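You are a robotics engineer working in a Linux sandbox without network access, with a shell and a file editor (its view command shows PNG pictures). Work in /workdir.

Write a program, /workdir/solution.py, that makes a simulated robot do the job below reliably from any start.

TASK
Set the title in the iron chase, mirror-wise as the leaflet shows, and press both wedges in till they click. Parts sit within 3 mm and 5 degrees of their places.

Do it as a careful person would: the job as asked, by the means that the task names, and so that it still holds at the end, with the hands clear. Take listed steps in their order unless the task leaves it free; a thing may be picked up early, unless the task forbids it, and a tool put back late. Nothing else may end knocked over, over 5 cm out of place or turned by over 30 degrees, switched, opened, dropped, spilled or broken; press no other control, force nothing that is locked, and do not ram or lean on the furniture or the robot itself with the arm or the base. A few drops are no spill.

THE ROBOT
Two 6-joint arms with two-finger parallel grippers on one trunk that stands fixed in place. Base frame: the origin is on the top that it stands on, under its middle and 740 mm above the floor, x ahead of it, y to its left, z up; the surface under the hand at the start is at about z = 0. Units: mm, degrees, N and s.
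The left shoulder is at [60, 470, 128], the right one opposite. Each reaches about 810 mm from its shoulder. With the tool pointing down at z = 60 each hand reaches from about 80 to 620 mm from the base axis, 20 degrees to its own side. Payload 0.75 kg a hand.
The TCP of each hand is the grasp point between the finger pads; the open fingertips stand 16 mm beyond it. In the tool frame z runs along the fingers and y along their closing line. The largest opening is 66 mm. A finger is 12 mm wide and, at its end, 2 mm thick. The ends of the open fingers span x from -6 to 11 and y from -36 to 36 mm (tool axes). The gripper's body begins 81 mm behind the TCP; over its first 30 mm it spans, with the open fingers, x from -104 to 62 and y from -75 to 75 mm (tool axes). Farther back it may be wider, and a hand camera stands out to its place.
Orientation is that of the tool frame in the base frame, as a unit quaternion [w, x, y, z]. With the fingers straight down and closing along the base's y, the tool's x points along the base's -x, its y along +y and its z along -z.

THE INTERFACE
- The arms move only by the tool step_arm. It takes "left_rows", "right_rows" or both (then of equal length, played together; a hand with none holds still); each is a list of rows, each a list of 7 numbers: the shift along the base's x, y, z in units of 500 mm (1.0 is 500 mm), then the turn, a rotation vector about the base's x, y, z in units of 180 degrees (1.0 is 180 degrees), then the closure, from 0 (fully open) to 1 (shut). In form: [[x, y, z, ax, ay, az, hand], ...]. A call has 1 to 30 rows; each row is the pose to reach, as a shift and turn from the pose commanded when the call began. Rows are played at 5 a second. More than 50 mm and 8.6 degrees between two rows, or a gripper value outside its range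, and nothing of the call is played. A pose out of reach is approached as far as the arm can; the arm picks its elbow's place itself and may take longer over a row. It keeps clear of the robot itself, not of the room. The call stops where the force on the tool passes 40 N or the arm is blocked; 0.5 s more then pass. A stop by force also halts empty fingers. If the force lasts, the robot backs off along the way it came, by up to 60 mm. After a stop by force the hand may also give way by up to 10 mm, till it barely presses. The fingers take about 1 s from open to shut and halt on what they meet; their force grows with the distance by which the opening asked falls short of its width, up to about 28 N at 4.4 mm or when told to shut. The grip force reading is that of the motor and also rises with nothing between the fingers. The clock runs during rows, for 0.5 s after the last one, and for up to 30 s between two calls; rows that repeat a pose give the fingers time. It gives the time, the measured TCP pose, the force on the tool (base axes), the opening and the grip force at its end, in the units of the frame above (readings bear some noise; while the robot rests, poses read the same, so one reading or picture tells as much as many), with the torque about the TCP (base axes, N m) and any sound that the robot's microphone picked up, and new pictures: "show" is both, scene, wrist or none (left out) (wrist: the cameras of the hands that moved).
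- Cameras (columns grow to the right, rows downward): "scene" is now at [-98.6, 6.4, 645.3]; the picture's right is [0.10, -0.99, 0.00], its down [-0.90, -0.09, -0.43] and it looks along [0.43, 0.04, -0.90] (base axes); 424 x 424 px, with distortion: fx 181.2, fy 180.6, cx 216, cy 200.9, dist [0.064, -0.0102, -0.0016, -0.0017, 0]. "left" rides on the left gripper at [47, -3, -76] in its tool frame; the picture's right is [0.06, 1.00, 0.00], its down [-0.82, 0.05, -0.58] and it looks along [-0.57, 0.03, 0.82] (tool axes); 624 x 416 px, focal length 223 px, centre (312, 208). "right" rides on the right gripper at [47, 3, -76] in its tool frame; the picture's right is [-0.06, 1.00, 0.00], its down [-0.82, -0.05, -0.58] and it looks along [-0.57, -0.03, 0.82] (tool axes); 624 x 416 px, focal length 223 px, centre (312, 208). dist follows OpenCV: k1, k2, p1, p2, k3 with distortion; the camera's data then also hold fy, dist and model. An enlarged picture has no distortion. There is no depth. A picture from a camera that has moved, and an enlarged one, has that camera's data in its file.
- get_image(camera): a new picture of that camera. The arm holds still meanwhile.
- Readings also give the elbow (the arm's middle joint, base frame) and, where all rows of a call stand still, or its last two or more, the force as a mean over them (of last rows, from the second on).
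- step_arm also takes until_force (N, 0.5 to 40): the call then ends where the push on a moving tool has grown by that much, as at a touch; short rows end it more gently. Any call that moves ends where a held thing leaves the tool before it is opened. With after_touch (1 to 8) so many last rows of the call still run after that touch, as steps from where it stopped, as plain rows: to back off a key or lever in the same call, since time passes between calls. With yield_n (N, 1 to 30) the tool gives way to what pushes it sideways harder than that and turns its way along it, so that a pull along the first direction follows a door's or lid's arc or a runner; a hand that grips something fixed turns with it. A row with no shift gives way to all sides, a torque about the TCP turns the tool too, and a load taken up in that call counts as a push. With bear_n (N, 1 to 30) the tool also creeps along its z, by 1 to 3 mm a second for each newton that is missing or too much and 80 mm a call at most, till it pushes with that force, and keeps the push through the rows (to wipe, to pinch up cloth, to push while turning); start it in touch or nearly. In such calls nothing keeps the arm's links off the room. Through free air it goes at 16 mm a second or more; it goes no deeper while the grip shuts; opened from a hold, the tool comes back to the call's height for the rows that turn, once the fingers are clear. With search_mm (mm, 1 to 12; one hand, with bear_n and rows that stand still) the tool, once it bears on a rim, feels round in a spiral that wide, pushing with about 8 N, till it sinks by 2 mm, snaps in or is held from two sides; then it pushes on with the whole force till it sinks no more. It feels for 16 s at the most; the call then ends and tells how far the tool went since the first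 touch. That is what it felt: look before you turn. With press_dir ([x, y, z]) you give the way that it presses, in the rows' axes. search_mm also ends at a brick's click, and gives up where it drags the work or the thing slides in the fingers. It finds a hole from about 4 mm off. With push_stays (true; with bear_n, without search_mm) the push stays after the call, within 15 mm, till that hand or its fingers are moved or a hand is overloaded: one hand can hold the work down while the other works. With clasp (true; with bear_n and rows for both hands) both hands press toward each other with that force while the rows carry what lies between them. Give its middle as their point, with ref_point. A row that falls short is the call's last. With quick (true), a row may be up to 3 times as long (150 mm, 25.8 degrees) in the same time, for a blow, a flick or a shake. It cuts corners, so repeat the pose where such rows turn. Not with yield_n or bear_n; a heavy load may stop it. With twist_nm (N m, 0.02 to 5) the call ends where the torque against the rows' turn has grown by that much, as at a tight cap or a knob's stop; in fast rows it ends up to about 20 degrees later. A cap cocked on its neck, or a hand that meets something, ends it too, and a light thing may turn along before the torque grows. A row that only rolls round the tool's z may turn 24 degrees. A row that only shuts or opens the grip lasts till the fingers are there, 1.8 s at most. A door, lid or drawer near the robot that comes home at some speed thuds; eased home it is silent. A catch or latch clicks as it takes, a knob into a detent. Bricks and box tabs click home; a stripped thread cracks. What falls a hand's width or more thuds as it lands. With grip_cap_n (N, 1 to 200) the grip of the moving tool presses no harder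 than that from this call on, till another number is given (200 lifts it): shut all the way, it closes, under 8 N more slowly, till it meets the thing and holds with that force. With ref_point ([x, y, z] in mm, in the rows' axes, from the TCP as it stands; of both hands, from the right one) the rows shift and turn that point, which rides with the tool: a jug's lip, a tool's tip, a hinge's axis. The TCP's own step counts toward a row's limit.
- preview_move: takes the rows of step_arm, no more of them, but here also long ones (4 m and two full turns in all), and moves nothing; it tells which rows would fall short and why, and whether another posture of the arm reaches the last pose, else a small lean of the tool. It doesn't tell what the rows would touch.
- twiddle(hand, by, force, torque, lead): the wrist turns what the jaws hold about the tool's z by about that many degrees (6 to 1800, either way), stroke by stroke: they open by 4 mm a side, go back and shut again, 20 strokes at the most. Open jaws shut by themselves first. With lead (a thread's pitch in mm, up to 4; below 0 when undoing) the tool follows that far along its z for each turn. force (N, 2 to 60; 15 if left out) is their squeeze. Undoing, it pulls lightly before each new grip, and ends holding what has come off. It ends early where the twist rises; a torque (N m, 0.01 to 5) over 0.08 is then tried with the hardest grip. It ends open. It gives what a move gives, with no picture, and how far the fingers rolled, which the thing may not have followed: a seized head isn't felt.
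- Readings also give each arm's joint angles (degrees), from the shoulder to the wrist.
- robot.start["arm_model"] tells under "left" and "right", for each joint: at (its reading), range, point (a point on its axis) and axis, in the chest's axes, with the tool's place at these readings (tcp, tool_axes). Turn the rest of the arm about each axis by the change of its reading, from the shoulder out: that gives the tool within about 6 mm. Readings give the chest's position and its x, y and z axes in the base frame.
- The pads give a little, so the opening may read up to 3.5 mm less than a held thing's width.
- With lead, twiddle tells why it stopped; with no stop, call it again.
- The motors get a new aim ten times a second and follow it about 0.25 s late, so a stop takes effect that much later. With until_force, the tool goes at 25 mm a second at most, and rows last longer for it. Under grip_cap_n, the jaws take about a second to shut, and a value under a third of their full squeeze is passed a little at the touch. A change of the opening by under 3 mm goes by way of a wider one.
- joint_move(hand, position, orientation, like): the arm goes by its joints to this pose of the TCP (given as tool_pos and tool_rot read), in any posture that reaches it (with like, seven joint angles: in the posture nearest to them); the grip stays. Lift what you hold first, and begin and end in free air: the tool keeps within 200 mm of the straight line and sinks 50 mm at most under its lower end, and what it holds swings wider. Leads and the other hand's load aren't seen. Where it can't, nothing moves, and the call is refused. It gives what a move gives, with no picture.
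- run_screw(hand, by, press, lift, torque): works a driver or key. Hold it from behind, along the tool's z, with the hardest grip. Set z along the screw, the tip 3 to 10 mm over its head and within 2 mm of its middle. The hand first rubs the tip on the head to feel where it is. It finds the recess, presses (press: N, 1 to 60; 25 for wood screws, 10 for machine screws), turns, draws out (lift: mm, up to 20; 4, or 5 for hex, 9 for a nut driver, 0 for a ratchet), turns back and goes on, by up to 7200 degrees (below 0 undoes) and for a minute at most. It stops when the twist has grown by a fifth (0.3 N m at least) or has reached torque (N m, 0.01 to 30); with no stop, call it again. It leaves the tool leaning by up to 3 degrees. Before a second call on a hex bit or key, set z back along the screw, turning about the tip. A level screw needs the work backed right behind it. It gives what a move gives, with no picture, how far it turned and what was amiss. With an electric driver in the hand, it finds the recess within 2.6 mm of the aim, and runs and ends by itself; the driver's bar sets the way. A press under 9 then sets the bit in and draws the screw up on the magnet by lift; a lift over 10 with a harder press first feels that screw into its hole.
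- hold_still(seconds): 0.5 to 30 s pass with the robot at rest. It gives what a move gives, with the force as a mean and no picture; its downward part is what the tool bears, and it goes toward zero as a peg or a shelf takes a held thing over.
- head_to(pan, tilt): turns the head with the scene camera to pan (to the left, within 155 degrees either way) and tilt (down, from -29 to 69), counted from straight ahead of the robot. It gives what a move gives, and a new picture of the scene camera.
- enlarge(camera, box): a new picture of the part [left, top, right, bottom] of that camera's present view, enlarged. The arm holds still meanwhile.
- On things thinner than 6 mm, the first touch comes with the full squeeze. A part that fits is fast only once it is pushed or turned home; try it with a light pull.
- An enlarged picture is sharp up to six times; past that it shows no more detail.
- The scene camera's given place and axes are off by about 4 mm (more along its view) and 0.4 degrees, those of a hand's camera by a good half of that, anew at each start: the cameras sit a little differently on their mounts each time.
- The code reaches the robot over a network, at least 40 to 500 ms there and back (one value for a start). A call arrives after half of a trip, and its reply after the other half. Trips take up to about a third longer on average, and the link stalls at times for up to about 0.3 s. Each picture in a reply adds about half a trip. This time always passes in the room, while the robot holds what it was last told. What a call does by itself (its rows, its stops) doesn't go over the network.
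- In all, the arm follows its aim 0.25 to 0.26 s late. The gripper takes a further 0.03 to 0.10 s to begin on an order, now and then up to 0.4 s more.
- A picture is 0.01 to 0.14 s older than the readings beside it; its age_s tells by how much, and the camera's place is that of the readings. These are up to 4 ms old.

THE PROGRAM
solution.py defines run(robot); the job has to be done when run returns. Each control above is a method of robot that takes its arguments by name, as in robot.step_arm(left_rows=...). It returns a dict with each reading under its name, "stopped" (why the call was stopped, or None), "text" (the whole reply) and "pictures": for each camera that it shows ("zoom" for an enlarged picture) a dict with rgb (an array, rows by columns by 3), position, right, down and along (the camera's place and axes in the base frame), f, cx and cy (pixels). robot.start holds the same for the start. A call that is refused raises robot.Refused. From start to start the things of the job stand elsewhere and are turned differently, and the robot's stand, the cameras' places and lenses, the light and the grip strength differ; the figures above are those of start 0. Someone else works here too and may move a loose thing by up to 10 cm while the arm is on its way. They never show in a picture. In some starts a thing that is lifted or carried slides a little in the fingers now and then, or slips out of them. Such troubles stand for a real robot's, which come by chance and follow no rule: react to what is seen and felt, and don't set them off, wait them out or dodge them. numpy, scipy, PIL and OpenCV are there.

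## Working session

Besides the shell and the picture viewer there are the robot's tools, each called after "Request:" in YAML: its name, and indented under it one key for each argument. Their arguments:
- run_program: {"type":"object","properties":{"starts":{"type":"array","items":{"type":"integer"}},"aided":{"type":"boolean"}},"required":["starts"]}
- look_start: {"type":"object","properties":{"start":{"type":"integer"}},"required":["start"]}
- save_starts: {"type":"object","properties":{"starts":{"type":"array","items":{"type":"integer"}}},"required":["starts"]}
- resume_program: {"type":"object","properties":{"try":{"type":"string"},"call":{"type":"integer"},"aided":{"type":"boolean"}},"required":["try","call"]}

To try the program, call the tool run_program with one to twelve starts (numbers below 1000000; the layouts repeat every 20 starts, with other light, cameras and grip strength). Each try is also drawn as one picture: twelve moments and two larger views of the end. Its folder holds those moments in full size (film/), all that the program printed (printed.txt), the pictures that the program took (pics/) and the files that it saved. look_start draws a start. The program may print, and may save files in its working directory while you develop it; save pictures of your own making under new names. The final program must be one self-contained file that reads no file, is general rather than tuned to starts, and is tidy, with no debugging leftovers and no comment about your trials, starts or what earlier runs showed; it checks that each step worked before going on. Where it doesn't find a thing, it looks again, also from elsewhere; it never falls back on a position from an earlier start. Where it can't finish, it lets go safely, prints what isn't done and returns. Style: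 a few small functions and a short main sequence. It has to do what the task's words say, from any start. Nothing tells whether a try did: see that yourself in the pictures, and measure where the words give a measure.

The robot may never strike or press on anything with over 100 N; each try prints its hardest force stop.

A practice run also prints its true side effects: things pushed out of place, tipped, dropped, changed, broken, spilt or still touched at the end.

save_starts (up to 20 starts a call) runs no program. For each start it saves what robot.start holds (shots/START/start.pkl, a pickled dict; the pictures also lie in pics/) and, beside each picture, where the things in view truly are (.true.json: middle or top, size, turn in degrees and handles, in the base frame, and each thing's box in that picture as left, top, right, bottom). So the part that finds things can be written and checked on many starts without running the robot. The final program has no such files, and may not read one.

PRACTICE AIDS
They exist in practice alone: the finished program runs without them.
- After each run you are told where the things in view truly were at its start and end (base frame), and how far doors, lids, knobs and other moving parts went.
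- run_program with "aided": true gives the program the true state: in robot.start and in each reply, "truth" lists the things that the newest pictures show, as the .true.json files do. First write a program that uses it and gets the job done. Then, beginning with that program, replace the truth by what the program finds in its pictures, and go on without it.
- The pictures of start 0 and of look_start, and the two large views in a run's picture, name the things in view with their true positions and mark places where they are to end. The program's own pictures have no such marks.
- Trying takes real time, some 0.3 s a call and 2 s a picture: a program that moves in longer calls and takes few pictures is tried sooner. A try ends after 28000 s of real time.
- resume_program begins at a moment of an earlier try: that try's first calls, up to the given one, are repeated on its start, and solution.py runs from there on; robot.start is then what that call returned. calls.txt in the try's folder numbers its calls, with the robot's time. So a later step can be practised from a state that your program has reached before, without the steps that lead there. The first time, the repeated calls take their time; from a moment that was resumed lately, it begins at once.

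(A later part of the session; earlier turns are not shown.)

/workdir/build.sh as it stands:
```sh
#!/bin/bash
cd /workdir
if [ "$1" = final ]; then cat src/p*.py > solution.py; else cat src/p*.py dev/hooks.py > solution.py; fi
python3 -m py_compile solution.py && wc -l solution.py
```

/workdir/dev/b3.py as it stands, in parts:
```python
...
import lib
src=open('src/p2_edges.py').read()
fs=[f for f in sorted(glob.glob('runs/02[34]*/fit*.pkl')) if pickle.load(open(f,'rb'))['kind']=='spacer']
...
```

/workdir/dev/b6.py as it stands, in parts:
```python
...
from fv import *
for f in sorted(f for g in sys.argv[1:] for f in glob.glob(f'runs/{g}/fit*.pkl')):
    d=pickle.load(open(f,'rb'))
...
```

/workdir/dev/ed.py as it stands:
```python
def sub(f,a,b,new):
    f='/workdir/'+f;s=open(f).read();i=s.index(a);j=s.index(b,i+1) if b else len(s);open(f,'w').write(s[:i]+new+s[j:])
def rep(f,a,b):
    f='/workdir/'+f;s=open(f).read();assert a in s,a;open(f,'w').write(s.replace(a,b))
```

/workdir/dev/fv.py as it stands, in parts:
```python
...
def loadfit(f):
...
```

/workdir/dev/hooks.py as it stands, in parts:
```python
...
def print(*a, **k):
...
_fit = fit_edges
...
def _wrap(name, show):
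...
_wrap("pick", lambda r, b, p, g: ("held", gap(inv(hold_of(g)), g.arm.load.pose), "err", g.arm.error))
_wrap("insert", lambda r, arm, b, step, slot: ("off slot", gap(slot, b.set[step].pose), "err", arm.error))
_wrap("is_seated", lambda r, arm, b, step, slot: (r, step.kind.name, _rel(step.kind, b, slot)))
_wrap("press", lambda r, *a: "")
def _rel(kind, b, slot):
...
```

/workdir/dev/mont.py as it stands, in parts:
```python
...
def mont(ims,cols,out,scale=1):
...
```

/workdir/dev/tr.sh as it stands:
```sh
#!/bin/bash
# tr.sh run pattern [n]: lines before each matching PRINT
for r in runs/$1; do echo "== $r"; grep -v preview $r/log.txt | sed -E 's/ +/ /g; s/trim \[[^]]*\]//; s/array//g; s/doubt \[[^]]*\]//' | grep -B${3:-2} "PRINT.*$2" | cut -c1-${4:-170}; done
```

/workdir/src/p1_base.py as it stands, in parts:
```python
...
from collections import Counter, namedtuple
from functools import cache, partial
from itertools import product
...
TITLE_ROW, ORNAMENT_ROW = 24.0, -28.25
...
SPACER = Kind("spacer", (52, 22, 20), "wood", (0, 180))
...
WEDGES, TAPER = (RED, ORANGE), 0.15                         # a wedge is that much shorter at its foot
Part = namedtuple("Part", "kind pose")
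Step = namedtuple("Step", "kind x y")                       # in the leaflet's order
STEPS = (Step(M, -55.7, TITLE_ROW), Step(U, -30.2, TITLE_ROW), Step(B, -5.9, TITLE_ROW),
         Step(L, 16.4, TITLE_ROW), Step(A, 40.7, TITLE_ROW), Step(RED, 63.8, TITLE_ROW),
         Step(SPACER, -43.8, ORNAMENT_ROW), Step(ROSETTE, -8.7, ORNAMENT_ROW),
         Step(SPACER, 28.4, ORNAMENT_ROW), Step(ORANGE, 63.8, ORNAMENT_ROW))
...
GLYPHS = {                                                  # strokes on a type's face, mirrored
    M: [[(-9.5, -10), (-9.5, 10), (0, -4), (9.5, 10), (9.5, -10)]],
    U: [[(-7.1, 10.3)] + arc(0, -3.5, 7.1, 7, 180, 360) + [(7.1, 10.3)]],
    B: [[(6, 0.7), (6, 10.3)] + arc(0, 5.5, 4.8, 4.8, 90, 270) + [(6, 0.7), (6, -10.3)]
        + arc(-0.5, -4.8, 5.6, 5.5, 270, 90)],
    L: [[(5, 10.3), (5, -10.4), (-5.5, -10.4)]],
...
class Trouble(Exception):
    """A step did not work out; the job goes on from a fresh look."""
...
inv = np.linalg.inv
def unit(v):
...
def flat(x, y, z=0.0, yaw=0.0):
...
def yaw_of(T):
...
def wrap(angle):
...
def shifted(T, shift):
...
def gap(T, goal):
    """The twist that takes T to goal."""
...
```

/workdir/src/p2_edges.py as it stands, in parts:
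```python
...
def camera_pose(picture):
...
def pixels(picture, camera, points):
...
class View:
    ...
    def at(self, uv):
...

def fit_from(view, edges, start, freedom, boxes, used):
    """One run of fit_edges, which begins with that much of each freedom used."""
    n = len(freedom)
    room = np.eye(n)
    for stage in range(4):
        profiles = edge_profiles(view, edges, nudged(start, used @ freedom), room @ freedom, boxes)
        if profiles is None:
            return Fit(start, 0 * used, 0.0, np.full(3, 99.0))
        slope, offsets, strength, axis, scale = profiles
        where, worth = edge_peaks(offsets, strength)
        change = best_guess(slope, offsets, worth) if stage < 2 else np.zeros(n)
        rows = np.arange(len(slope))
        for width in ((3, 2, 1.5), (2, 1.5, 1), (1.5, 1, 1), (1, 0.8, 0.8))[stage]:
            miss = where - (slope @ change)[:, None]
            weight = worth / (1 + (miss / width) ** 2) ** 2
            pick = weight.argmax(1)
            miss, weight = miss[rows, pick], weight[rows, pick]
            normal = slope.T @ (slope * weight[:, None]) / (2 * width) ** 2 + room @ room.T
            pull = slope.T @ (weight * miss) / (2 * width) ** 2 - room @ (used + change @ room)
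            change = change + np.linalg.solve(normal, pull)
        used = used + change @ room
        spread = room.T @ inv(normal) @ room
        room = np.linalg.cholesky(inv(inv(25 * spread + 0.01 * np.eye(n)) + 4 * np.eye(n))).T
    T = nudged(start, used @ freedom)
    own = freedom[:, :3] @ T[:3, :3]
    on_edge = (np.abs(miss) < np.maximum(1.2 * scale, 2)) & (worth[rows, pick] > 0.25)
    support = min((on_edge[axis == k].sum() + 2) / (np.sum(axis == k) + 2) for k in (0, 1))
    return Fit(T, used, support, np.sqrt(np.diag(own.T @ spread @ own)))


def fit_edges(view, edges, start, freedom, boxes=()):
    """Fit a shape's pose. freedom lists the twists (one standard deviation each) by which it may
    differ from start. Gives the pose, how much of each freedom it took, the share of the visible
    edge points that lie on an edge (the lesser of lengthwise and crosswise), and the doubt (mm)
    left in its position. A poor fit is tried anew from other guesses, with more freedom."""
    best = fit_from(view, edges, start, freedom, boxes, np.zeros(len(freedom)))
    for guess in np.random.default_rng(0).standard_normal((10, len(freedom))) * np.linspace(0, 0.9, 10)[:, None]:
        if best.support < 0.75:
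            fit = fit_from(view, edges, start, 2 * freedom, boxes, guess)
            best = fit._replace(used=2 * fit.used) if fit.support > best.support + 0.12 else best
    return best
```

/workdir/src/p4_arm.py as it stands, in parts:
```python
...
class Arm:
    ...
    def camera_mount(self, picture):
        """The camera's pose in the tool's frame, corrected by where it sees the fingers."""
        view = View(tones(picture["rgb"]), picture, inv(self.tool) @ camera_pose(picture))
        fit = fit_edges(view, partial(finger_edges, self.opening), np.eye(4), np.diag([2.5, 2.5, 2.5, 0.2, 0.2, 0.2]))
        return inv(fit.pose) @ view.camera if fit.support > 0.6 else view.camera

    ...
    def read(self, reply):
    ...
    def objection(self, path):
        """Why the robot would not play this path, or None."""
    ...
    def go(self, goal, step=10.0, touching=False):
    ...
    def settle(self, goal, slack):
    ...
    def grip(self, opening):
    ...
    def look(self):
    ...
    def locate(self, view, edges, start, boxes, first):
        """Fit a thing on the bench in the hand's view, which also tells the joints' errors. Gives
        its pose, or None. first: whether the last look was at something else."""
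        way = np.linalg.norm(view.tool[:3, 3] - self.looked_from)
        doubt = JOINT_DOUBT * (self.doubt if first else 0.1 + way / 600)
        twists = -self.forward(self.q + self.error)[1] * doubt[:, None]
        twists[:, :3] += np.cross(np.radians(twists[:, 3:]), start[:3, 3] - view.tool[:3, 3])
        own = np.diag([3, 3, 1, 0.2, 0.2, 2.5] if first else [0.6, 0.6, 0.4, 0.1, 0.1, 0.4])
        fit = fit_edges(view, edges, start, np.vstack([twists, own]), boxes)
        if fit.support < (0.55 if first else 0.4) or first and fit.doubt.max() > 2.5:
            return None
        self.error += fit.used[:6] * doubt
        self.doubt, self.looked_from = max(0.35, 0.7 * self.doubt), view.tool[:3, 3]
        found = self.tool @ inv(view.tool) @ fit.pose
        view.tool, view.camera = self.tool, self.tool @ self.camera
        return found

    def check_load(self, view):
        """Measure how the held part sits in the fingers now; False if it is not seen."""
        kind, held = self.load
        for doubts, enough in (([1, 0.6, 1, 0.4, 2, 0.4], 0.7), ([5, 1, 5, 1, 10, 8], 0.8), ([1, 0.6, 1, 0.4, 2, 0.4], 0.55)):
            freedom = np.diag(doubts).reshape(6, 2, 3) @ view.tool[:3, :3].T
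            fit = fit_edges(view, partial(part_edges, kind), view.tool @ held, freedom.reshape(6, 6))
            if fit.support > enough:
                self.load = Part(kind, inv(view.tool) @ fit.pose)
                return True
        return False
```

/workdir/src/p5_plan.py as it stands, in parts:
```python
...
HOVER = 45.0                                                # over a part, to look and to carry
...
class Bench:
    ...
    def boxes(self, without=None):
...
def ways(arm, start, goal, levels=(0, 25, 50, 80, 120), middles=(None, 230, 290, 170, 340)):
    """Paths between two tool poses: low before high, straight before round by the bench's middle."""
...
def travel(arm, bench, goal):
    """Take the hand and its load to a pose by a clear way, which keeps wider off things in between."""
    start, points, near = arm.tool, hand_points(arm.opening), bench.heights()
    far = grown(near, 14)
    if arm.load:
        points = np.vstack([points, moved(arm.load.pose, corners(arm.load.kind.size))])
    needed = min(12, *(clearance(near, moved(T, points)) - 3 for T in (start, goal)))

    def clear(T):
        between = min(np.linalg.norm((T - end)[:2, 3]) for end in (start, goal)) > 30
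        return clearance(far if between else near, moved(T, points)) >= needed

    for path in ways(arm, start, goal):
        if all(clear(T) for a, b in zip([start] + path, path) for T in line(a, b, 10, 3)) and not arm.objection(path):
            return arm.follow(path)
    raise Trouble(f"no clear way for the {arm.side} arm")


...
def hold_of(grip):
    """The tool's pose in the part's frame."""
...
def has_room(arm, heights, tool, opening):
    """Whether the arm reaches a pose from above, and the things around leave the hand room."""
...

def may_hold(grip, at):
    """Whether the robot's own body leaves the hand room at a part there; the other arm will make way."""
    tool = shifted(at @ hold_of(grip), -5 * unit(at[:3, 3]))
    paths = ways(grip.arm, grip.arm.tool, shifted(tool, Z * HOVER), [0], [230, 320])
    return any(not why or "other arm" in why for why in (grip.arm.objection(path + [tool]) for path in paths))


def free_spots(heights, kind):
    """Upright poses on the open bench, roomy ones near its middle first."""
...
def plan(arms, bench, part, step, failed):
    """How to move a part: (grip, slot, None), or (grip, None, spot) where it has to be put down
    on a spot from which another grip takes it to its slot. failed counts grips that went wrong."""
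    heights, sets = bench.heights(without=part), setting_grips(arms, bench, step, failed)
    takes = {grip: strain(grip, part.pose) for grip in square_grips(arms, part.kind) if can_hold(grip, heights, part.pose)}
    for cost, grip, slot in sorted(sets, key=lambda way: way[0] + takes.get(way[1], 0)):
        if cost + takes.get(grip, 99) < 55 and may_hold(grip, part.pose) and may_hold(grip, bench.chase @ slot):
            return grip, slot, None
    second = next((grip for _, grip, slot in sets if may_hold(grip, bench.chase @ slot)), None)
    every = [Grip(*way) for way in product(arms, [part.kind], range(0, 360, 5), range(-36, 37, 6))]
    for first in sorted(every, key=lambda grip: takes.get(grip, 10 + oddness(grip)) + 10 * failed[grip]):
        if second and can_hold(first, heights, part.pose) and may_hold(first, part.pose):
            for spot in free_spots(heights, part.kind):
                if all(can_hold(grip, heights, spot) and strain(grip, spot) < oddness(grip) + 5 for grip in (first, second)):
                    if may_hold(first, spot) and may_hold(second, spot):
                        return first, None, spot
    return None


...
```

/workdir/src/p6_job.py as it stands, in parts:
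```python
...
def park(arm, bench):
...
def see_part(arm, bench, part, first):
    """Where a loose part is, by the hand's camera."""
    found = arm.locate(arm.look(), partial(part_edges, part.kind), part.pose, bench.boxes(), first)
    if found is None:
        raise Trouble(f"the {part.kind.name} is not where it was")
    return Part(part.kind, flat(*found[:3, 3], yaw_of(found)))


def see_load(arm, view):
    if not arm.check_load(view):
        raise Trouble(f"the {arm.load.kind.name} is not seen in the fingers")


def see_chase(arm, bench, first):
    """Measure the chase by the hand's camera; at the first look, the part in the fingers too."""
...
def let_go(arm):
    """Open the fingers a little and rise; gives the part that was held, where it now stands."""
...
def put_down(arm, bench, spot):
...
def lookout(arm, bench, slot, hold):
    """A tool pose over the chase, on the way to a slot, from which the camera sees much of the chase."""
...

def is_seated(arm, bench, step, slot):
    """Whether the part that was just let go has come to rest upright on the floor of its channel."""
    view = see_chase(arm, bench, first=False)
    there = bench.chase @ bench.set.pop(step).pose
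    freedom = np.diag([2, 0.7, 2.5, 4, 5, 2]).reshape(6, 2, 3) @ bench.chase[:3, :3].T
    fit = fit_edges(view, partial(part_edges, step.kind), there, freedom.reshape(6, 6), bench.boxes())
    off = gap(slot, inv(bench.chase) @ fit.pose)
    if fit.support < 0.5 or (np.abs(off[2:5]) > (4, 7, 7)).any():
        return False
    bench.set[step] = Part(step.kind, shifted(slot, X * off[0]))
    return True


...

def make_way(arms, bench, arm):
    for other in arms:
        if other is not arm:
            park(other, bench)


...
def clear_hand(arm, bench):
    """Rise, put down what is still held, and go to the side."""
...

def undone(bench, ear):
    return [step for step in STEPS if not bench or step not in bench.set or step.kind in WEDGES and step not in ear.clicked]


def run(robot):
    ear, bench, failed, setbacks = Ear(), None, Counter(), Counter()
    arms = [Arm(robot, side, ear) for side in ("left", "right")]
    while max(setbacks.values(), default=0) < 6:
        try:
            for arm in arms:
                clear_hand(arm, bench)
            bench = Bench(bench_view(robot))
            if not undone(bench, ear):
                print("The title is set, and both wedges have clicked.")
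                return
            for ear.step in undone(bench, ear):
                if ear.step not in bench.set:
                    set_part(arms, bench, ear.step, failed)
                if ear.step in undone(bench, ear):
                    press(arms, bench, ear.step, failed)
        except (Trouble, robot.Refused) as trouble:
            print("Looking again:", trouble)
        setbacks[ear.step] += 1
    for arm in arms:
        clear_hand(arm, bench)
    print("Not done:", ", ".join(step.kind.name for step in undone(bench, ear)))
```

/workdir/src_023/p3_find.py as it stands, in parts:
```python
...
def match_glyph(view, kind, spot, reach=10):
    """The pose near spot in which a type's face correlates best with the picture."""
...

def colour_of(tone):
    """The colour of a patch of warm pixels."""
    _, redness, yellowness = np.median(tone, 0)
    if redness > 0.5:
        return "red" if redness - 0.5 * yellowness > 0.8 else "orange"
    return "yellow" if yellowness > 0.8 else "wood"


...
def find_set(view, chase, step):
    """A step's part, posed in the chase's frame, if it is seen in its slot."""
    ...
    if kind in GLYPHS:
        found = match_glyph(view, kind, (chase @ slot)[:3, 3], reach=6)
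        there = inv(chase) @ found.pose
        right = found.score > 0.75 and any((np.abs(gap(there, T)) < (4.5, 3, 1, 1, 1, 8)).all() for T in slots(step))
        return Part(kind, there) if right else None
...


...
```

```bash
cd /workdir; python3 - <<'E'
exec(open('dev/ed.py').read())
rep('src/p1_base.py','Step(M, -55.7, TITLE_ROW)','Step(M, -54.2, TITLE_ROW)')
rep('src/p1_base.py','Step(SPACER, -43.8, ORNAMENT_ROW)','Step(SPACER, -42.6, ORNAMENT_ROW)')
rep('src/p1_base.py','''Step = namedtuple("Step", "kind x y")                       # in the leaflet's order
''','''Step = namedtuple("Step", "kind x y")
# In the leaflet's order. A row's first part keeps off the end wall; the next one pushes it there.
''')
rep('src/p3_find.py','(chase @ slot)[:3, 3], reach=6)','(chase @ slot)[:3, 3], reach=9)')
rep('src/p3_find.py','< (4.5, 3, 1, 1, 1, 8)','< (8, 3, 1, 1, 1, 8)')
rep('src/p4_arm.py','''        self.doubt, self.looked_from = max(0.35, 0.7 * self.doubt), view.tool[:3, 3]
''','''        self.looked_from = view.tool[:3, 3]
        if edges is chase_edges:                            # only a thing that large tells all six errors
            self.doubt = 0.45
''')
sub('src/p4_arm.py','    def check_load',None,'''    def check_load(self, view):
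        """Measure how the held part sits in the fingers: as before, slid, or turned square to them.
        False if it is not seen."""
        kind, held = self.load
        skew = (np.degrees(np.arctan2(held[1, 1], held[1, 0])) + 45) % 90 - 45
        narrow, wide = [1, 0.6, 1, 0.4, 2, 0.4], [5, 1, 5, 1, 10, 6]
        best, needed = None, 0.45
        for start, doubts in ((held, narrow), (held, wide), (held @ flat(0, 0, 0, skew), wide)):
            if needed < 0.85:
                fit = fit_edges(view, partial(part_edges, kind), view.tool @ start, freedoms(doubts, view.tool))
                if fit.support > needed:
                    best, needed = fit, fit.support + 0.15
        if best:
            self.load = Part(kind, inv(view.tool) @ best.pose)
        return best is not None


''')
rep('src/p2_edges.py','''def fit_from(''','''def freedoms(doubts, frame):
    """Twists of these sizes along and about a frame's axes."""
    return (np.diag(doubts).reshape(6, 2, 3) @ frame[:3, :3].T).reshape(6, 6)


def fit_from(''')

rep('src/p5_plan.py','''def may_hold(grip, at):
    """Whether the robot's own body leaves the hand room at a part there; the other arm will make way."""
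    tool = shifted(at @ hold_of(grip), -5 * unit(at[:3, 3]))
    paths = ways(grip.arm, grip.arm.tool, shifted(tool, Z * HOVER), [0], [230, 320])
    return any(not why or "other arm" in why for why in (grip.arm.objection(path + [tool]) for path in paths))
''','''def may_go(arm, tool, margin):
    """Whether the robot's own body leaves the hand room at a pose; the other arm will make way."""
    tool = shifted(tool, -margin * unit(tool[:3, 3]))
    paths = ways(arm, arm.tool, shifted(tool, Z * HOVER), [0], [230, 320])
    return any(not why or "other arm" in why for why in (arm.objection(path + [tool]) for path in paths))


def may_hold(grip, at, margin=5):
    return may_go(grip.arm, at @ hold_of(grip), margin)
''')
rep('src/p5_plan.py','if may_hold(first, spot) and may_hold(second, spot):','if may_hold(first, spot, 20) and may_hold(second, spot, 20):')

rep('src/p6_job.py','''    """Where a loose part is, by the hand's camera."""
    found = arm.locate(arm.look(), partial(part_edges, part.kind), part.pose, bench.boxes(), first)
    if found is None:
''','''    """Where a loose part is, by the hand's camera."""
    view = arm.look()
    found = arm.locate(view, partial(part_edges, part.kind), part.pose, bench.boxes(), first)
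    if found is None or first and not shows_glyph(view, part.kind, found):
''')
rep('src/p3_find.py','''def colour_of(''','''def shows_glyph(view, kind, T):
    """Whether the upright part at T has the face of its kind, the right way round."""
    if kind not in GLYPHS:
        return True
    found = match_glyph(view, kind, T[:3, 3], reach=3)
    return found.score > 0.55 and any(abs(wrap(yaw_of(inv(T) @ found.pose) - yaw)) < 20 for yaw in kind.turns)


def colour_of(''')
sub('src/p6_job.py','def is_seated','def make_way','''def stands_upright(arm, bench, part):
    """Whether a part that was just let go in the chase stands there, and has no end perched on a rim."""
    view = see_chase(arm, bench, first=False)
    freedom = freedoms([2, 0.7, 1.5, 4, 5, 2], bench.chase)
    fit = fit_edges(view, partial(part_edges, part.kind), part.pose, freedom, bench.boxes())
    if fit.support < 0.4:
        raise Trouble(f"the {part.kind.name} is not seen in its channel")
    return np.abs((inv(bench.chase) @ fit.pose)[2, :2] * part.kind.size[:2]).max() < 6.5


def insert(arm, bench, step, slot):
    """Lower the held part past its neighbour, close up the row just over the channel, and set it in."""
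    def aim(aside, up):
        return bench.chase @ shifted(slot, (aside, 0, up)) @ inv(arm.load.pose)

    for attempt in range(4):
        travel(arm, bench, lookout(arm, bench, slot, inv(arm.load.pose)))
        see_chase(arm, bench, first=True)
        arm.settle(aim(8 + 3 * attempt, 33), slack=2)
        arm.go(aim(8 + 3 * attempt, 15), step=6)
        see_chase(arm, bench, first=False)
        arm.go(aim(0.7 * attempt, 15), step=4, touching=True)
        arm.settle(aim(0.7 * attempt, 15), slack=1)
        arm.go(aim(0.7 * attempt, -3 - attempt), step=4, touching=True)
        see_chase(arm, bench, first=False)
        if gap(aim(0, 0), arm.tool)[2] < (8 if step.kind in WEDGES else 6.5):
            load, gripped = arm.load, arm.tool
            part = let_go(arm)
            if step.kind in WEDGES or stands_upright(arm, bench, part):
                bench.set[step] = Part(step.kind, slot)
                return
            arm.go(gripped, touching=True)
            arm.grip(0)
            arm.load = load
        arm.go(shifted(arm.tool, Z * HOVER), step=6)
    raise Trouble(f"the {step.kind.name} does not go into its channel")


''')
sub('src/p6_job.py','    if arm.load:\n        heights, held','def undone','''    if arm.load:
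        heights, held = bench.heights(), inv(arm.load.pose)
        for spot in free_spots(heights, arm.load.kind):
            if has_room(arm, heights, spot @ held, arm.opening + 9) and may_go(arm, spot @ held, 30):
                put_down(arm, bench, spot)
                break
    park(arm, bench)


''')
rep('src/p6_job.py','''    for arm in arms:
        clear_hand(arm, bench)
    print("Not''','''    for arm in arms:
        with suppress(Trouble, robot.Refused):
            clear_hand(arm, bench)
    print("Not''')
rep('src/p1_base.py','from functools','from contextlib import suppress\nfrom functools')
sub('dev/hooks.py','_wrap("is_seated"','_wrap("press"','''_wrap("stands_upright", lambda r, arm, b, part: (r, part.kind.name))
''')
rep('dev/hooks.py','''("off slot", gap(slot, b.set[step].pose), "err", arm.error)''','''(_rel(step.kind, b, slot), "err", arm.error)''')
E
./build.sh; cat > dev/b7.py <<'E'
from fv import *
class A: pass
for n in '19:115 11:137 15:108 18:63 15:142 10:3 17:3'.split():
    st,k=n.split(':');d=loadfit(f'runs/024_start{st}/fit{int(k):03d}.pkl');v=d['view'];a=A();a.load=Part(d['k'],inv(v.tool)@d['start']);h=a.load.pose
    import time;t=time.time();print(n,Arm.check_load(a,v),gap(h,a.load.pose),round(time.time()-t,1))
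E
python3 dev/b7.py
```

```text
1304 solution.py
19:115 True [ -0.19   0.13   1.44   0.41  -2.14 -15.03] 1.2
11:137 True [-0.12  0.02  0.09 -0.04 -0.98 -0.04] 0.1
15:108 True [ 0.04  0.27 -0.24 -0.01 -1.   -0.  ] 0.1
18:63 True [-1.96  1.81 -9.16 -0.16  2.16 -1.26] 2.2
15:142 True [ -6.37  -0.25   2.96   0.04 -16.68   0.25] 1.1
10:3 True [ 0.44  0.06 -0.59  0.15 -2.74  0.  ] 0.1
17:3 True [ 0.25 -0.05  0.31 -0.19  1.75  0.11] 0.1
```

```bash
cd /workdir; python3 - <<'E'
exec(open('dev/ed.py').read())
rep('src/p6_job.py','''    if not arm.check_load(view):
        raise''','''    if arm.opening < 5 or not arm.check_load(view):
        raise''')
E
./build.sh
```

```text
1304 solution.py
```

Request:
run_program:
  starts: [31,32,36,39]
  aided: true

```text
start 31: the program ran to its end; ended at 646 s after 417 calls; force stops 1, the hardest at 43 N; side effects: type space is still touched; picture: runs/025_start31/film.png
truly, at the start (base frame, mm): iron chase middle [307.0, 164.0, 9.0], turned -71.0 degrees; letter m type middle [289.0, -4.0, 12.0], turned 128.0 degrees; letter u type middle [358.0, 322.0, 12.0], turned -148.0 degrees; letter b type middle [203.0, -107.0, 12.0], turned 91.0 degrees; letter l type middle [174.0, 185.0, 12.0], turned 173.0 degrees; letter a type middle [234.0, 308.0, 12.0], turned 164.0 degrees; rosette type middle [309.0, -169.0, 12.0], turned 25.0 degrees; wooden spacer middle [258.0, 360.0, 10.0], turned -177.0 degrees; wooden spacer middle [155.0, -22.0, 10.0], turned -169.0 degrees; red wedge middle [140.0, 67.0, 11.0], turned -131.0 degrees; orange wedge middle [211.0, 30.0, 11.0], turned -15.0 degrees; title leaflet middle [472.0, -6.0, 147.0], turned -89.0 degrees; green handle middle [375.0, -275.0, 45.0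], turned -90.0 degrees; red handle middle [305.0, -275.0, 45.0], turned -90.0 degrees; blue handle middle [235.0, -275.0, 45.0], turned -90.0 degrees; white handle middle [335.0, -340.0, 45.0], turned -90.0 degrees
truly, at the end (base frame, mm): iron chase middle [307.0, 164.0, 9.0], turned -71.0 degrees; letter m type middle [311.0, 226.0, 20.0], turned -71.0 degrees; letter u type middle [321.0, 200.0, 20.0], turned -71.0 degrees; letter b type middle [328.0, 177.0, 20.0], turned -71.0 degrees; letter l type middle [336.0, 156.0, 20.0], turned -71.0 degrees; letter a type middle [344.0, 132.0, 20.0], turned -71.0 degrees; rosette type middle [281.0, 153.0, 19.0], turned 19.0 degrees; wooden spacer middle [266.0, 197.0, 18.0], turned 109.0 degrees; wooden spacer middle [270.0, 437.0, 230.0], turned -180.0 degrees; red wedge middle [350.0, 111.0, 19.0], turned -71.0 degrees; orange wedge middle [211.0, 30.0, 11.0], turned -15.0 degrees; yellow handle middle [235.0, -340.0, 45.0], turned -90.0 degrees; white handle middle [335.0, -340.0, 45.0], turned -90.0 degrees; iron tool stand middle [310.0, -520.0, 17.0], turned -90.0 degrees; ferrule middle [225.0, -465.0, 7.0], turned -90.0 degrees; ferrule middle [225.0, -410.0, 7.0], turned -90.0 degrees
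Looking again: the rosette is not where it was
Looking again: the left arm was stopped
Looking again: the rosette is not seen
Looking again: the rosette is not seen
Looking again: the rosette is not seen
Looking again: the rosette is not seen
Looking again: the rosette is not seen
Not done: rosette, spacer, orange wedge
VERDICT ['rosette', 'spacer', 'orange wedge']

start 32: the program ran to its end; ended at 562 s after 490 calls; force stops 0; side effects: type space is still touched; picture: runs/025_start32/film.png
truly, at the start (base frame, mm): iron chase middle [321.0, -2.0, 9.0], turned -89.0 degrees; letter m type middle [199.0, -91.0, 12.0], turned -94.0 degrees; letter u type middle [492.0, 271.0, 12.0], turned 130.0 degrees; letter b type middle [270.0, -121.0, 12.0], turned -87.0 degrees; letter l type middle [189.0, 131.0, 12.0], turned -44.0 degrees; letter a type middle [364.0, 179.0, 12.0], turned 145.0 degrees; rosette type middle [164.0, -210.0, 12.0], turned -52.0 degrees; wooden spacer middle [252.0, 276.0, 10.0], turned 114.0 degrees; wooden spacer middle [166.0, 19.0, 10.0], turned -82.0 degrees; red wedge middle [276.0, -230.0, 11.0], turned -31.0 degrees; orange wedge middle [352.0, 241.0, 11.0], turned 55.0 degrees; title leaflet middle [469.0, -34.0, 147.0], turned -92.0 degrees; red handle middle [305.0, -325.0, 45.0], turned -90.0 degrees; green handle middle [375.0, -325.0, 45.0], turned -90.0 degrees; blue handle middle [235.0, -325.0, 45.0], turned -90.0 degrees; white handle middle [335.0, -390.0, 45.0], turned -90.0 degrees
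truly, at the end (base frame, mm): iron chase middle [321.0, -2.0, 9.0], turned -89.0 degrees; letter m type middle [343.0, 56.0, 20.0], turned -89.0 degrees; letter u type middle [344.0, 29.0, 20.0], turned -89.0 degrees; letter b type middle [345.0, 5.0, 20.0], turned -89.0 degrees; letter l type middle [346.0, -17.0, 20.0], turned -89.0 degrees; letter a type middle [346.0, -41.0, 20.0], turned -89.0 degrees; rosette type middle [293.0, 7.0, 20.0], turned 1.0 degrees; wooden spacer middle [265.0, 435.0, 228.0], turned 180.0 degrees; wooden spacer middle [292.0, 44.0, 18.0], turned -89.0 degrees; red wedge middle [347.0, -64.0, 19.0], turned -89.0 degrees; orange wedge middle [352.0, 241.0, 11.0], turned 55.0 degrees; yellow handle middle [235.0, -390.0, 45.0], turned -90.0 degrees; white handle middle [335.0, -390.0, 45.0], turned -90.0 degrees; blue handle middle [235.0, -325.0, 45.0], turned -90.0 degrees; red handle middle [305.0, -325.0, 45.0], turned -90.0 degrees; ferrule middle [225.0, -460.0, 7.0], turned -90.0 degrees
Looking again: a pose is out of reach
Looking again: the spacer is not seen
Looking again: the spacer is not seen
Looking again: the spacer is not seen
Looking again: the spacer is not seen
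Looking again: the spacer is not seen
Not done: spacer, orange wedge
VERDICT ['spacer', 'orange wedge']

start 36: the program ran to its end; ended at 555 s after 437 calls; force stops 0; side effects: type space is still touched; picture: runs/025_start36/film.png
truly, at the start (base frame, mm): iron chase middle [247.0, -13.0, 9.0], turned 75.0 degrees; letter m type middle [62.0, -90.0, 12.0], turned 90.0 degrees; letter u type middle [121.0, 341.0, 12.0], turned -178.0 degrees; letter b type middle [86.0, 46.0, 12.0], turned -92.0 degrees; letter l type middle [155.0, 221.0, 12.0], turned 133.0 degrees; letter a type middle [267.0, 368.0, 12.0], turned 132.0 degrees; rosette type middle [15.0, -180.0, 12.0], turned 112.0 degrees; wooden spacer middle [300.0, 226.0, 10.0], turned 27.0 degrees; wooden spacer middle [209.0, -217.0, 10.0], turned -143.0 degrees; red wedge middle [259.0, -159.0, 11.0], turned 74.0 degrees; orange wedge middle [221.0, 244.0, 11.0], turned 67.0 degrees; title leaflet middle [425.0, 43.0, 147.0], turned -90.0 degrees; red handle middle [255.0, -275.0, 45.0], turned -90.0 degrees; green handle middle [325.0, -275.0, 45.0], turned -90.0 degrees; blue handle middle [185.0, -275.0, 45.0], turned -90.0 degrees; white handle middle [285.0, -340.0, 45.0], turned -90.0 degrees
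truly, at the end (base frame, mm): iron chase middle [247.0, -13.0, 9.0], turned 75.0 degrees; letter m type middle [209.0, -62.0, 20.0], turned 75.0 degrees; letter u type middle [216.0, -36.0, 20.0], turned 75.0 degrees; letter b type middle [222.0, -12.0, 20.0], turned 75.0 degrees; letter l type middle [228.0, 9.0, 20.0], turned 74.0 degrees; letter a type middle [235.0, 32.0, 20.0], turned 75.0 degrees; rosette type middle [271.0, -28.0, 20.0], turned 165.0 degrees; wooden spacer middle [262.0, -64.0, 18.0], turned -105.0 degrees; wooden spacer middle [260.0, -445.0, 230.0], turned -180.0 degrees; red wedge middle [241.0, 55.0, 19.0], turned 75.0 degrees; orange wedge middle [221.0, 244.0, 11.0], turned 67.0 degrees; tool leaflet middle [431.0, -520.0, 147.0], turned -90.0 degrees; white handle middle [285.0, -340.0, 45.0], turned -90.0 degrees; iron tool stand middle [260.0, -520.0, 17.0], turned -90.0 degrees; yellow handle middle [185.0, -340.0, 45.0], turned -90.0 degrees; ferrule middle [175.0, -465.0, 7.0], turned -90.0 degrees
Looking again: a pose is out of reach
Looking again: the spacer is not seen
Looking again: the spacer is not seen
Looking again: the spacer is not seen
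Looking again: the spacer is not seen
Looking again: the spacer is not seen
Not done: spacer, orange wedge
VERDICT ['spacer', 'orange wedge']

start 39: the program ran to its end; ended at 315 s after 194 calls; force stops 0; side effects: none; picture: runs/025_start39/film.png
truly, at the start (base frame, mm): iron chase middle [333.0, 90.0, 9.0], turned -89.0 degrees; letter m type middle [197.0, 100.0, 12.0], turned -127.0 degrees; letter u type middle [92.0, 261.0, 12.0], turned -6.0 degrees; letter b type middle [307.0, -93.0, 12.0], turned 56.0 degrees; letter l type middle [239.0, 224.0, 12.0], turned 156.0 degrees; letter a type middle [143.0, 206.0, 12.0], turned 171.0 degrees; rosette type middle [475.0, -180.0, 12.0], turned 95.0 degrees; wooden spacer middle [312.0, 386.0, 10.0], turned -162.0 degrees; wooden spacer middle [153.0, -66.0, 10.0], turned -145.0 degrees; red wedge middle [354.0, -148.0, 11.0], turned -122.0 degrees; orange wedge middle [312.0, 245.0, 11.0], turned -100.0 degrees; title leaflet middle [482.0, 100.0, 147.0], turned -90.0 degrees; green handle middle [375.0, -225.0, 45.0], turned -90.0 degrees; red handle middle [305.0, -225.0, 45.0], turned -90.0 degrees; blue handle middle [235.0, -225.0, 45.0], turned -90.0 degrees; white handle middle [335.0, -290.0, 45.0], turned -90.0 degrees
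truly, at the end (base frame, mm): iron chase middle [333.0, 90.0, 9.0], turned -89.0 degrees; letter m type middle [356.0, 146.0, 20.0], turned -89.0 degrees; letter u type middle [356.0, 119.0, 20.0], turned -89.0 degrees; letter b type middle [230.0, -66.0, 12.0], turned -82.0 degrees; letter l type middle [239.0, 224.0, 12.0], turned 156.0 degrees; letter a type middle [143.0, 206.0, 12.0], turned 171.0 degrees; rosette type middle [475.0, -180.0, 12.0], turned 95.0 degrees; wooden spacer middle [312.0, 386.0, 10.0], turned -162.0 degrees; wooden spacer middle [153.0, -66.0, 10.0], turned -145.0 degrees; red wedge middle [354.0, -148.0, 11.0], turned -122.0 degrees; orange wedge middle [312.0, 245.0, 11.0], turned -100.0 degrees; iron tool stand middle [310.0, -470.0, 17.0], turned -90.0 degrees; tool leaflet middle [481.0, -470.0, 147.0], turned -90.0 degrees; ferrule middle [225.0, -470.0, 7.0], turned -90.0 degrees; ferrule middle [225.0, -415.0, 7.0], turned -90.0 degrees; ferrule middle [225.0, -525.0, 7.0], turned -90.0 degrees
Looking again: the right arm was stopped
Looking again: the letter B is not seen
Looking again: the letter B is not seen
Looking again: the letter B is not seen
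Looking again: the letter B is not seen
Looking again: the letter B is not seen
Not done: letter B, letter L, letter A, red wedge, spacer, rosette, spacer, orange wedge
VERDICT ['letter B', 'letter L', 'letter A', 'red wedge', 'spacer', 'rosette', 'spacer', 'orange wedge']
```

```bash
cd /workdir; dev/tr.sh '025_start3[26]' "a pose is" 9 150;  dev/tr.sh '025_start31' "\(was stopped\|not where\)" 12 150; dev/tr.sh 025_start39 "was stopped" 3
```

```text
== runs/025_start32
 470.5 move left n 1 to [303.4 -42. 37.1] miss [-0.7 -0.8 1. -0.2 -0. 0.1]  w 20.8
 472.6 move left n 5 to [303.4 -42. 19.1] miss [-0.5 -2.4 16.9 -0.9 -0.3 -0. ] touch  w 20.8
 472.6 fit 86 chase sup 0.77  chg [-0.3 -0.2 0.1 -0. 0. 0.1]
 472.6 SEE_CHASE call 256 cpu 0.2 est [ 30.6 -28.5 31.6] yaw 179.9 true [ 41.5 -27.7 18. ] yaw 180.0
 475.9 move left n 8 to [303.1 -44.2 80.9] miss [ 0.2 -0.6 -2.7 0.2 0.2 -0.2]  w 20.8
 478.2 move left n 4 to [301.7 26.3 67.1] miss [-0.2 -0.3 -2.9 0.3 0.1 0.1]  w 20.8
 478.2 fit 87 spacer held sup 0.78  chg [-2.1 4.5 6.3 -4.8 -0.2 0.6]
 478.2 fit 88 chase sup 0.92  chg [-0.7 -0.4 -0.2 0.1 0.1 -0.1]
 478.2 SEE_CHASE call 259 cpu 1.0 est [-44.8 -30. 66.5] yaw -179.2 true [-29.5 -27.5 47. ] yaw 180.0
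 478.2 PRINT Looking again: a pose is out of reach
== runs/025_start36
 458.9 fit 76 spacer sup 1.00  chg [ 0.6 -0.3 -0.7 -0.1 -0. -0. ]
 463.5 move right n 5 to [ 213.4 -208.3 72.7] miss [ 0.9 1. 1. 0.4 -0.3 -0.1]  w 20.7
 463.5 fit 77 spacer held sup 0.96  chg [ 0.4 0.3 0. -0. 0. 0.2]
 463.5 PICK call 227 cpu 1.0 ('held', ([-1.6, -0. , -2.2, -0. , -0.1, -0.2]), 'err', ([ 1.6, 1.1, -1.1, -1.3, -1.7, -0.8]))
 467.7 move right n 9 to [266. -51.8 78. ] miss [-1.6 -1.3 -1.9 -0.2 0.2 -0.2]  w 20.7
 467.7 fit 78 spacer held sup 0.63  chg [ 0. -0.3 0.1 -0.8 0.2 -0.1]
 467.7 fit 79 spacer held sup 0.86  chg [-1.6 -7.1 5.2 18.6 -5.1 -0.9]
 467.7 fit 80 chase sup 0.97  chg [-2.6 2.3 -1.5 0.2 0.2 -0.7]
 467.7 SEE_CHASE call 229 cpu 2.7 est [-50. -30.7 67.9] yaw -0.4 true [-42.7 -30.1 62. ] yaw -180.0
 467.7 PRINT Looking again: a pose is out of reach
== runs/025_start31
 386.2 fit 59 chase sup 0.97  chg [-0.7 0. 0. 0.1 0.1 -0.1]
 386.2 SEE_CHASE call 163 cpu 0.2 est [-41.5 -28.3 19.2] yaw 0.3 true [-41.4 -28.1 18. ] yaw 180.0
 392.3 move left n 4 to [268.3 196.5 70.4] miss [-0. 0.3 1.9 -0.2 -0.3 -0.1]  w 29.9
 392.3 fit 60 chase sup 0.84  chg [ 0.6 0.7 -0.4 -0.1 -0. 0.1]
 392.3 SEE_CHASE call 166 cpu 0.3 
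 392.3 fit 61 spacer held sup 1.00  chg [-0.3 1. 2.1 1.4 1.5 0. ]
 392.3 STANDS_UPRIGHT call 166 cpu 0.4 (np.True_, 'spacer')
 392.3 INSERT call 166 cpu 1.8 ('true [1.2 0.2 0. ]', 'err', ([-0.6, -0.2, 0.1, -0.5, 1. , 1.6]))
 392.3 CHOOSE call 166 cpu 1.6 ('rosette', 'right', 0, 0, 'margin', 8, ([ 309.1, -166.1]), ([240., -40.]))
 402.1 move left n 14 to [270. 440. 240.] miss [-2.1 0.7 1.8 -0.1 -0.7 -0.1]  w 29.9
 412.6 move right n 26 to [ 311.4 -165.1 72.5] miss [ 0.1 -1. -2.8 -0.3 0.6 -0.2]  w 35.3
 412.6 fit 62 rosette sup 0.20  chg [-39.2 17.2 1.3 2.1 5.9 1.5]
 412.6 PRINT Looking again: the rosette is not where it was
--
 523.2 SEE_CHASE call 216 cpu 2.4 est [-49.5 -30.6 81.4] yaw 0.2 true [-36. -27.8 65. ] yaw 180.0
 530.0 move left n 10 to [299.2 108.6 50.8] miss [ 1.7 1.3 -2.3 0.3 0.1 0. ]  w 20.9
 532.3 move left n 3 to [299.2 108.6 32.8] miss [ 1.1 1.4 11.7 0. -0. -0. ]  w 20.9
 532.3 fit 78 chase sup 0.96  chg [ 1.2 1.4 1.1 0.3 -0.1 -0.3]
 532.3 SEE_CHASE call 219 cpu 0.2 est [ 36.4 -28. 43.8] yaw 0.3 true [ 48.1 -26.1 27. ] yaw -179.0
 535.6 move left n 4 to [296.7 116.2 32.9] miss [-1.4 -2.7 3.7 -0.6 0.1 -0.2] touch  w 20.9
 537.5 move left n 1 to [296.7 116.2 32.9] miss [-1.7 -2.4 2.4 -0.6 0.1 -0.2]  w 20.9
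 539.3 move left n 1 to [296.7 116.2 32.9] miss [-1.7 -2.4 2.4 -0.5 0.2 -0.2]  w 20.9
 541.2 move left n 1 to [296.7 116.2 32.9] miss [-1.6 -2.4 2.5 -0.3 -0.1 -0. ]  w 20.9
 543.0 move left n 1 to [296.7 116.2 32.9] miss [-1.6 -2.4 2.5 -0.3 -0.1 -0. ]  w 20.9
 546.0 REPLY step_arm stopped in row 7 (left hand): the force on the tool passed its limit at 43 N (the readings are from after the stop); the command
 547.2 REPLY joint_move None {'stops so far': '1, the hardest at 43 N'}
 547.2 PRINT Looking again: the left arm was stopped
== runs/025_start39
 221.8 fit 25 letter B held sup 1.00  chg [ 0.2 -0.1 -0.4 -0.1 0.1 0. ]
 221.8 PICK call 88 cpu 1.2 ('held', ([ 0.7, -0.2, 1.2, -0. , 0.3, -0.1]), 'err', ([0.4, 0.5, 0.5, 2.5, 1.1, 4.2]))
 227.3 REPLY step_arm stopped in row 9 (right hand): the held thing left the tool; the commanded pose is now the measured one {'stopped in row 9 (right hand)': 'the held 
 228.6 PRINT Looking again: the right arm was stopped
```

```bash
cd /workdir; cat dev/lib.py | head -40; cat dev/p1.py | head -8; python3 - <<'E'
import sys;sys.path.insert(0,'dev')
from fv import *
d=pickle.load(open('runs/025_start39/survey1.pkl','rb'));ims=[]
for t in d['tiles']:
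    uv=pixels(t,camera_pose(t),np.array([230,-66,12.]))
    if (uv>30).all() and (uv<394).all(): ims.append(cv2.resize(cv2.getRectSubPix(t['rgb'],(100,100),tuple(uv)),(400,400),interpolation=cv2.INTER_CUBIC))
for st,k in(('36',78),('32',87)):
    d=loadfit(f'runs/025_start{st}/fit{k:03d}.pkl');ims.append(((d['rgb'][:400,112:512]/255.)**.7*255).astype(np.uint8))
mont(ims,4,'pics/m.png',.8)
E
```

```text
import os;os.chdir("/workdir")
import glob,pickle,json,time,sys
from PIL import Image
sys.path.insert(0,'/workdir/dev')
for _f in sorted(glob.glob('/workdir/src/p*.py')): exec(compile(open(_f).read(),_f,'exec'))
from mont import mont,load
np.set_printoptions(precision=2,suppress=True,linewidth=200)
def draw(rgb,view,edges,T,boxes=(),col=(0,255,255),s=1):
    e=edges(moved(inv(T),view.eye));P=moved(T,e[:,:3]);uv=view.project(P)[view.sees(P,boxes)]
    for u,v in (uv+.5)*s-.5: cv2.circle(rgb,(int(round(u*16)),int(round(v*16))),12,col,-1,cv2.LINE_AA,4)
    return rgb
def truth(s): return {t['name']+('2' if i==8 else ''):t for i,t in enumerate(json.load(open(f'/workdir/shots/{s}/pics/000_scene.true.json'))['things'])}
def read_pose(r,side):
    q=r[side+'_tool_rot'];return pose(r[side+'_tool_pos'],Rotation.from_quat([*q[1:],q[0]]).as_matrix())
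class FakeRobot:
    def __init__(s,f): s.S=pickle.load(open(f,'rb'));s.i=0
    def head_to(s,**k): return dict(pictures=dict(scene=s.S['wide']))
    def enlarge(s,**k): s.i+=1;return dict(pictures=dict(zoom=s.S['tiles'][s.i-1]))
NAME={M:'letter m type',U:'letter u type',B:'letter b type',L:'letter l type',A:'letter a type',ROSETTE:'rosette type',SPACER:'wooden spacer',RED:'red wedge',ORANGE:'orange wedge'}
def gray(a): return np.repeat((np.clip(a,0,1)*255).astype(np.uint8)[...,None],3,2)
from lib import *
class R:
    start=pickle.load(open('shots/0/start.pkl','rb'))
    def preview_move(**k): return dict(text='ok')
def getbench(f): return Bench(bench_view(FakeRobot(f)),set())
def hmap(b,h=None):
    h=b.heights() if h is None else h
    im=cv2.applyColorMap(np.uint8(np.clip(h,0,200)*255/200),cv2.COLORMAP_JET)[...,::-1].copy();im[h==0]=255
```

View /workdir/pics/m.png

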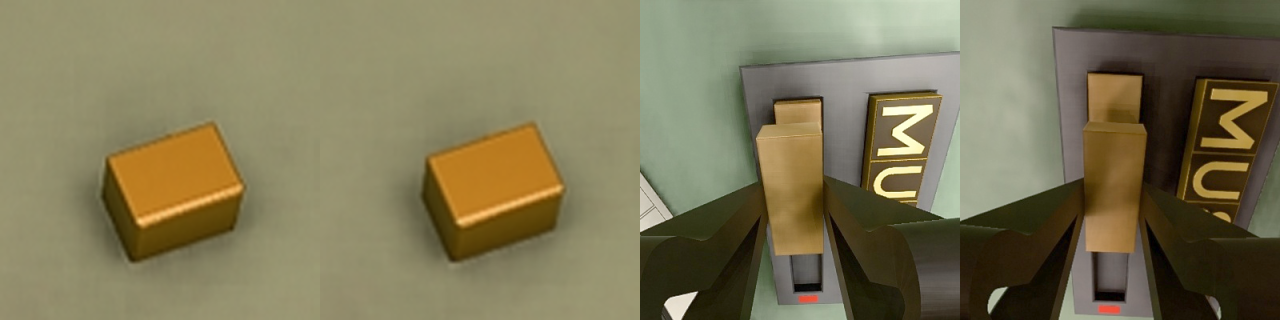

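```bash
cd /workdir; python3 - <<'E'
exec(open('dev/ed.py').read())
sub('src/p4_arm.py','        narrow, wide = [',None,'''        narrow, wide, square = [1, 0.6, 1, 0.4, 2, 0.4], [5, 0.5, 5, 0.4, 10, 4], held @ flat(0, 0, 0, skew)
        for start, doubts, enough in ((held, narrow, 0.7), (held, wide, 0.85), (square, wide, 0.85), (held, narrow, 0.45)):
            fit = fit_edges(view, partial(part_edges, kind), view.tool @ start, freedoms(doubts, view.tool), retries=0)
            if fit.support > enough and np.abs(fit.used).max() < 4:
                self.load = Part(kind, inv(view.tool) @ fit.pose)
                return True
        return False


''')
rep('src/p2_edges.py','def fit_edges(view, edges, start, freedom, boxes=()):','def fit_edges(view, edges, start, freedom, boxes=(), retries=10):')
rep('src/p2_edges.py','standard_normal((10, len(freedom))) * np.linspace(0, 0.9, 10)[:, None]','standard_normal((retries, len(freedom))) * np.linspace(0, 0.9, retries)[:, None]')
rep('src/p6_job.py','part.pose, freedom, bench.boxes())','part.pose, freedom, bench.boxes(), retries=0)')
rep('src/p4_arm.py','np.diag([2.5, 2.5, 2.5, 0.2, 0.2, 0.2]))','np.diag([2.5, 2.5, 2.5, 0.2, 0.2, 0.2]), retries=0)')
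rep('dev/hooks.py','''def fit_edges(view, edges, start, freedom, boxes=()):
    f = _fit(view, edges, start, freedom, boxes)''','''def fit_edges(view, edges, start, freedom, boxes=(), **k):
    f = _fit(view, edges, start, freedom, boxes, **k)''')
E
cat > dev/b7.py <<'E'
"""check_load on all logged first held fits"""
from fv import *
import lib
class A: pass
G=Arm.check_load.__globals__;f0=G['fit_edges'];cnt=[0]
def spy(*a,**k): cnt[0]+=1;r=f0(*a,**k);cnt.append(r);return r
G['fit_edges']=spy;C=Counter();last=None
for f in sorted(f for g in sys.argv[1:] for f in glob.glob(f'runs/{g}/fit*.pkl')):
    d=pickle.load(open(f,'rb'))
    if len(d['freedom'])!=6 or d['boxes'] or (last is not None and np.array_equal(last,d['jpg'])) or d['opening']<5: continue
    last=d['jpg'];d=loadfit(f);v=d['view'];a=A();h=inv(v.tool)@d['start'];a.load=Part(d['k'],h);cnt[:]=[0]
    ok=Arm.check_load(a,v);g=gap(h,a.load.pose);C[cnt[0],ok]+=1
    if not ok or np.abs(g[:3]).max()>2.8 or np.abs(g[3:]).max()>5 or cnt[0]==4: print(f[5:-4].replace('_start','-').replace('/fit',':'),d['kind'],ok,[round(float(r.support),2) for r in cnt[1:]],g.round().astype(int))
print(C)
E
python3 dev/b7.py '023*' '025*' > /tmp/a & python3 dev/b7.py '024_start1[13589]'; wait; cat /tmp/a
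```

```text
024-11:010 letter M True [1.0] [0 0 3 0 0 0]
024-11:199 spacer True [0.55, 0.94] [-2  0  3  0  3 -1]
024-15:081 red wedge True [0.52, 1.0] [-3  0  4  0 -1  0]
024-15:117 spacer True [0.66, 0.66, 0.66, 0.66] [0 0 0 0 3 0]
024-15:125 spacer True [0.61, 0.55, 0.61, 0.61] [-1  0  1  0  2  0]
024-15:142 orange wedge True [0.49, 0.49, 0.49, 0.49] [-1  0  0  0  1  0]
024-15:145 orange wedge True [0.51, 0.51, 0.51, 0.51] [-1  0  0  0  1  0]
024-18:058 letter L True [0.36, 0.36, 1.0] [ -2   0   3   5   0 -15]
024-18:112 letter A True [0.67, 0.95] [-2  0  4  0 -1 -1]
024-18:131 letter A True [1.0] [-2  0  0  0 -6  0]
024-18:212 red wedge True [1.0] [-1  0  1  0 -5  0]
024-19:115 rosette True [0.5, 0.57, 1.0] [  0   0   1   3  -2 -15]
024-19:118 rosette True [0.55, 0.44, 0.76, 0.55] [-1  0  0  0  0  0]
024-19:135 spacer True [0.61, 0.63, 0.63, 0.61] [0 0 0 0 2 0]
024-19:250 orange wedge True [0.53, 1.0] [-3  0  8  0  2  0]
Counter({(1, True): 219, (4, True): 6, (2, True): 4, (3, True): 2})
023-10:019 letter M True [0.67, 1.0] [ 0  0  5  0 -1  0]
023-2:065 spacer True [0.66, 0.66, 0.66, 0.66] [ 0  0 -1  0  2  0]
023-3:071 spacer True [0.68, 0.68, 0.68, 0.68] [ 0  0 -1  0  1  0]
023-6:022 letter B True [0.67, 0.5, 0.5, 0.67] [ 1  0  1  0 -1  0]
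023-6:046 red wedge True [0.67, 1.0] [-2  0  3  0 -3  0]
023-7:066 spacer True [0.63, 0.63, 0.63, 0.63] [0 0 0 0 1 0]
023-9:081 spacer True [0.66, 0.68, 0.68, 0.66] [0 0 0 0 0 0]
025-31:055 spacer True [0.68, 0.79, 0.79, 0.68] [ 0  0  0  0 -1  0]
025-31:075 spacer True [0.61, 0.61, 0.61, 0.61] [0 0 0 0 2 0]
025-32:082 spacer True [0.61, 0.58, 0.58, 0.61] [0 0 0 0 0 0]
025-32:087 spacer True [0.5, 0.89] [ 6 -1 -8  0  1 -1]
025-36:078 spacer True [0.63, 0.63, 0.63, 0.63] [0 0 0 0 1 0]
Counter({(1, True): 308, (4, True): 9, (2, True): 5})
```

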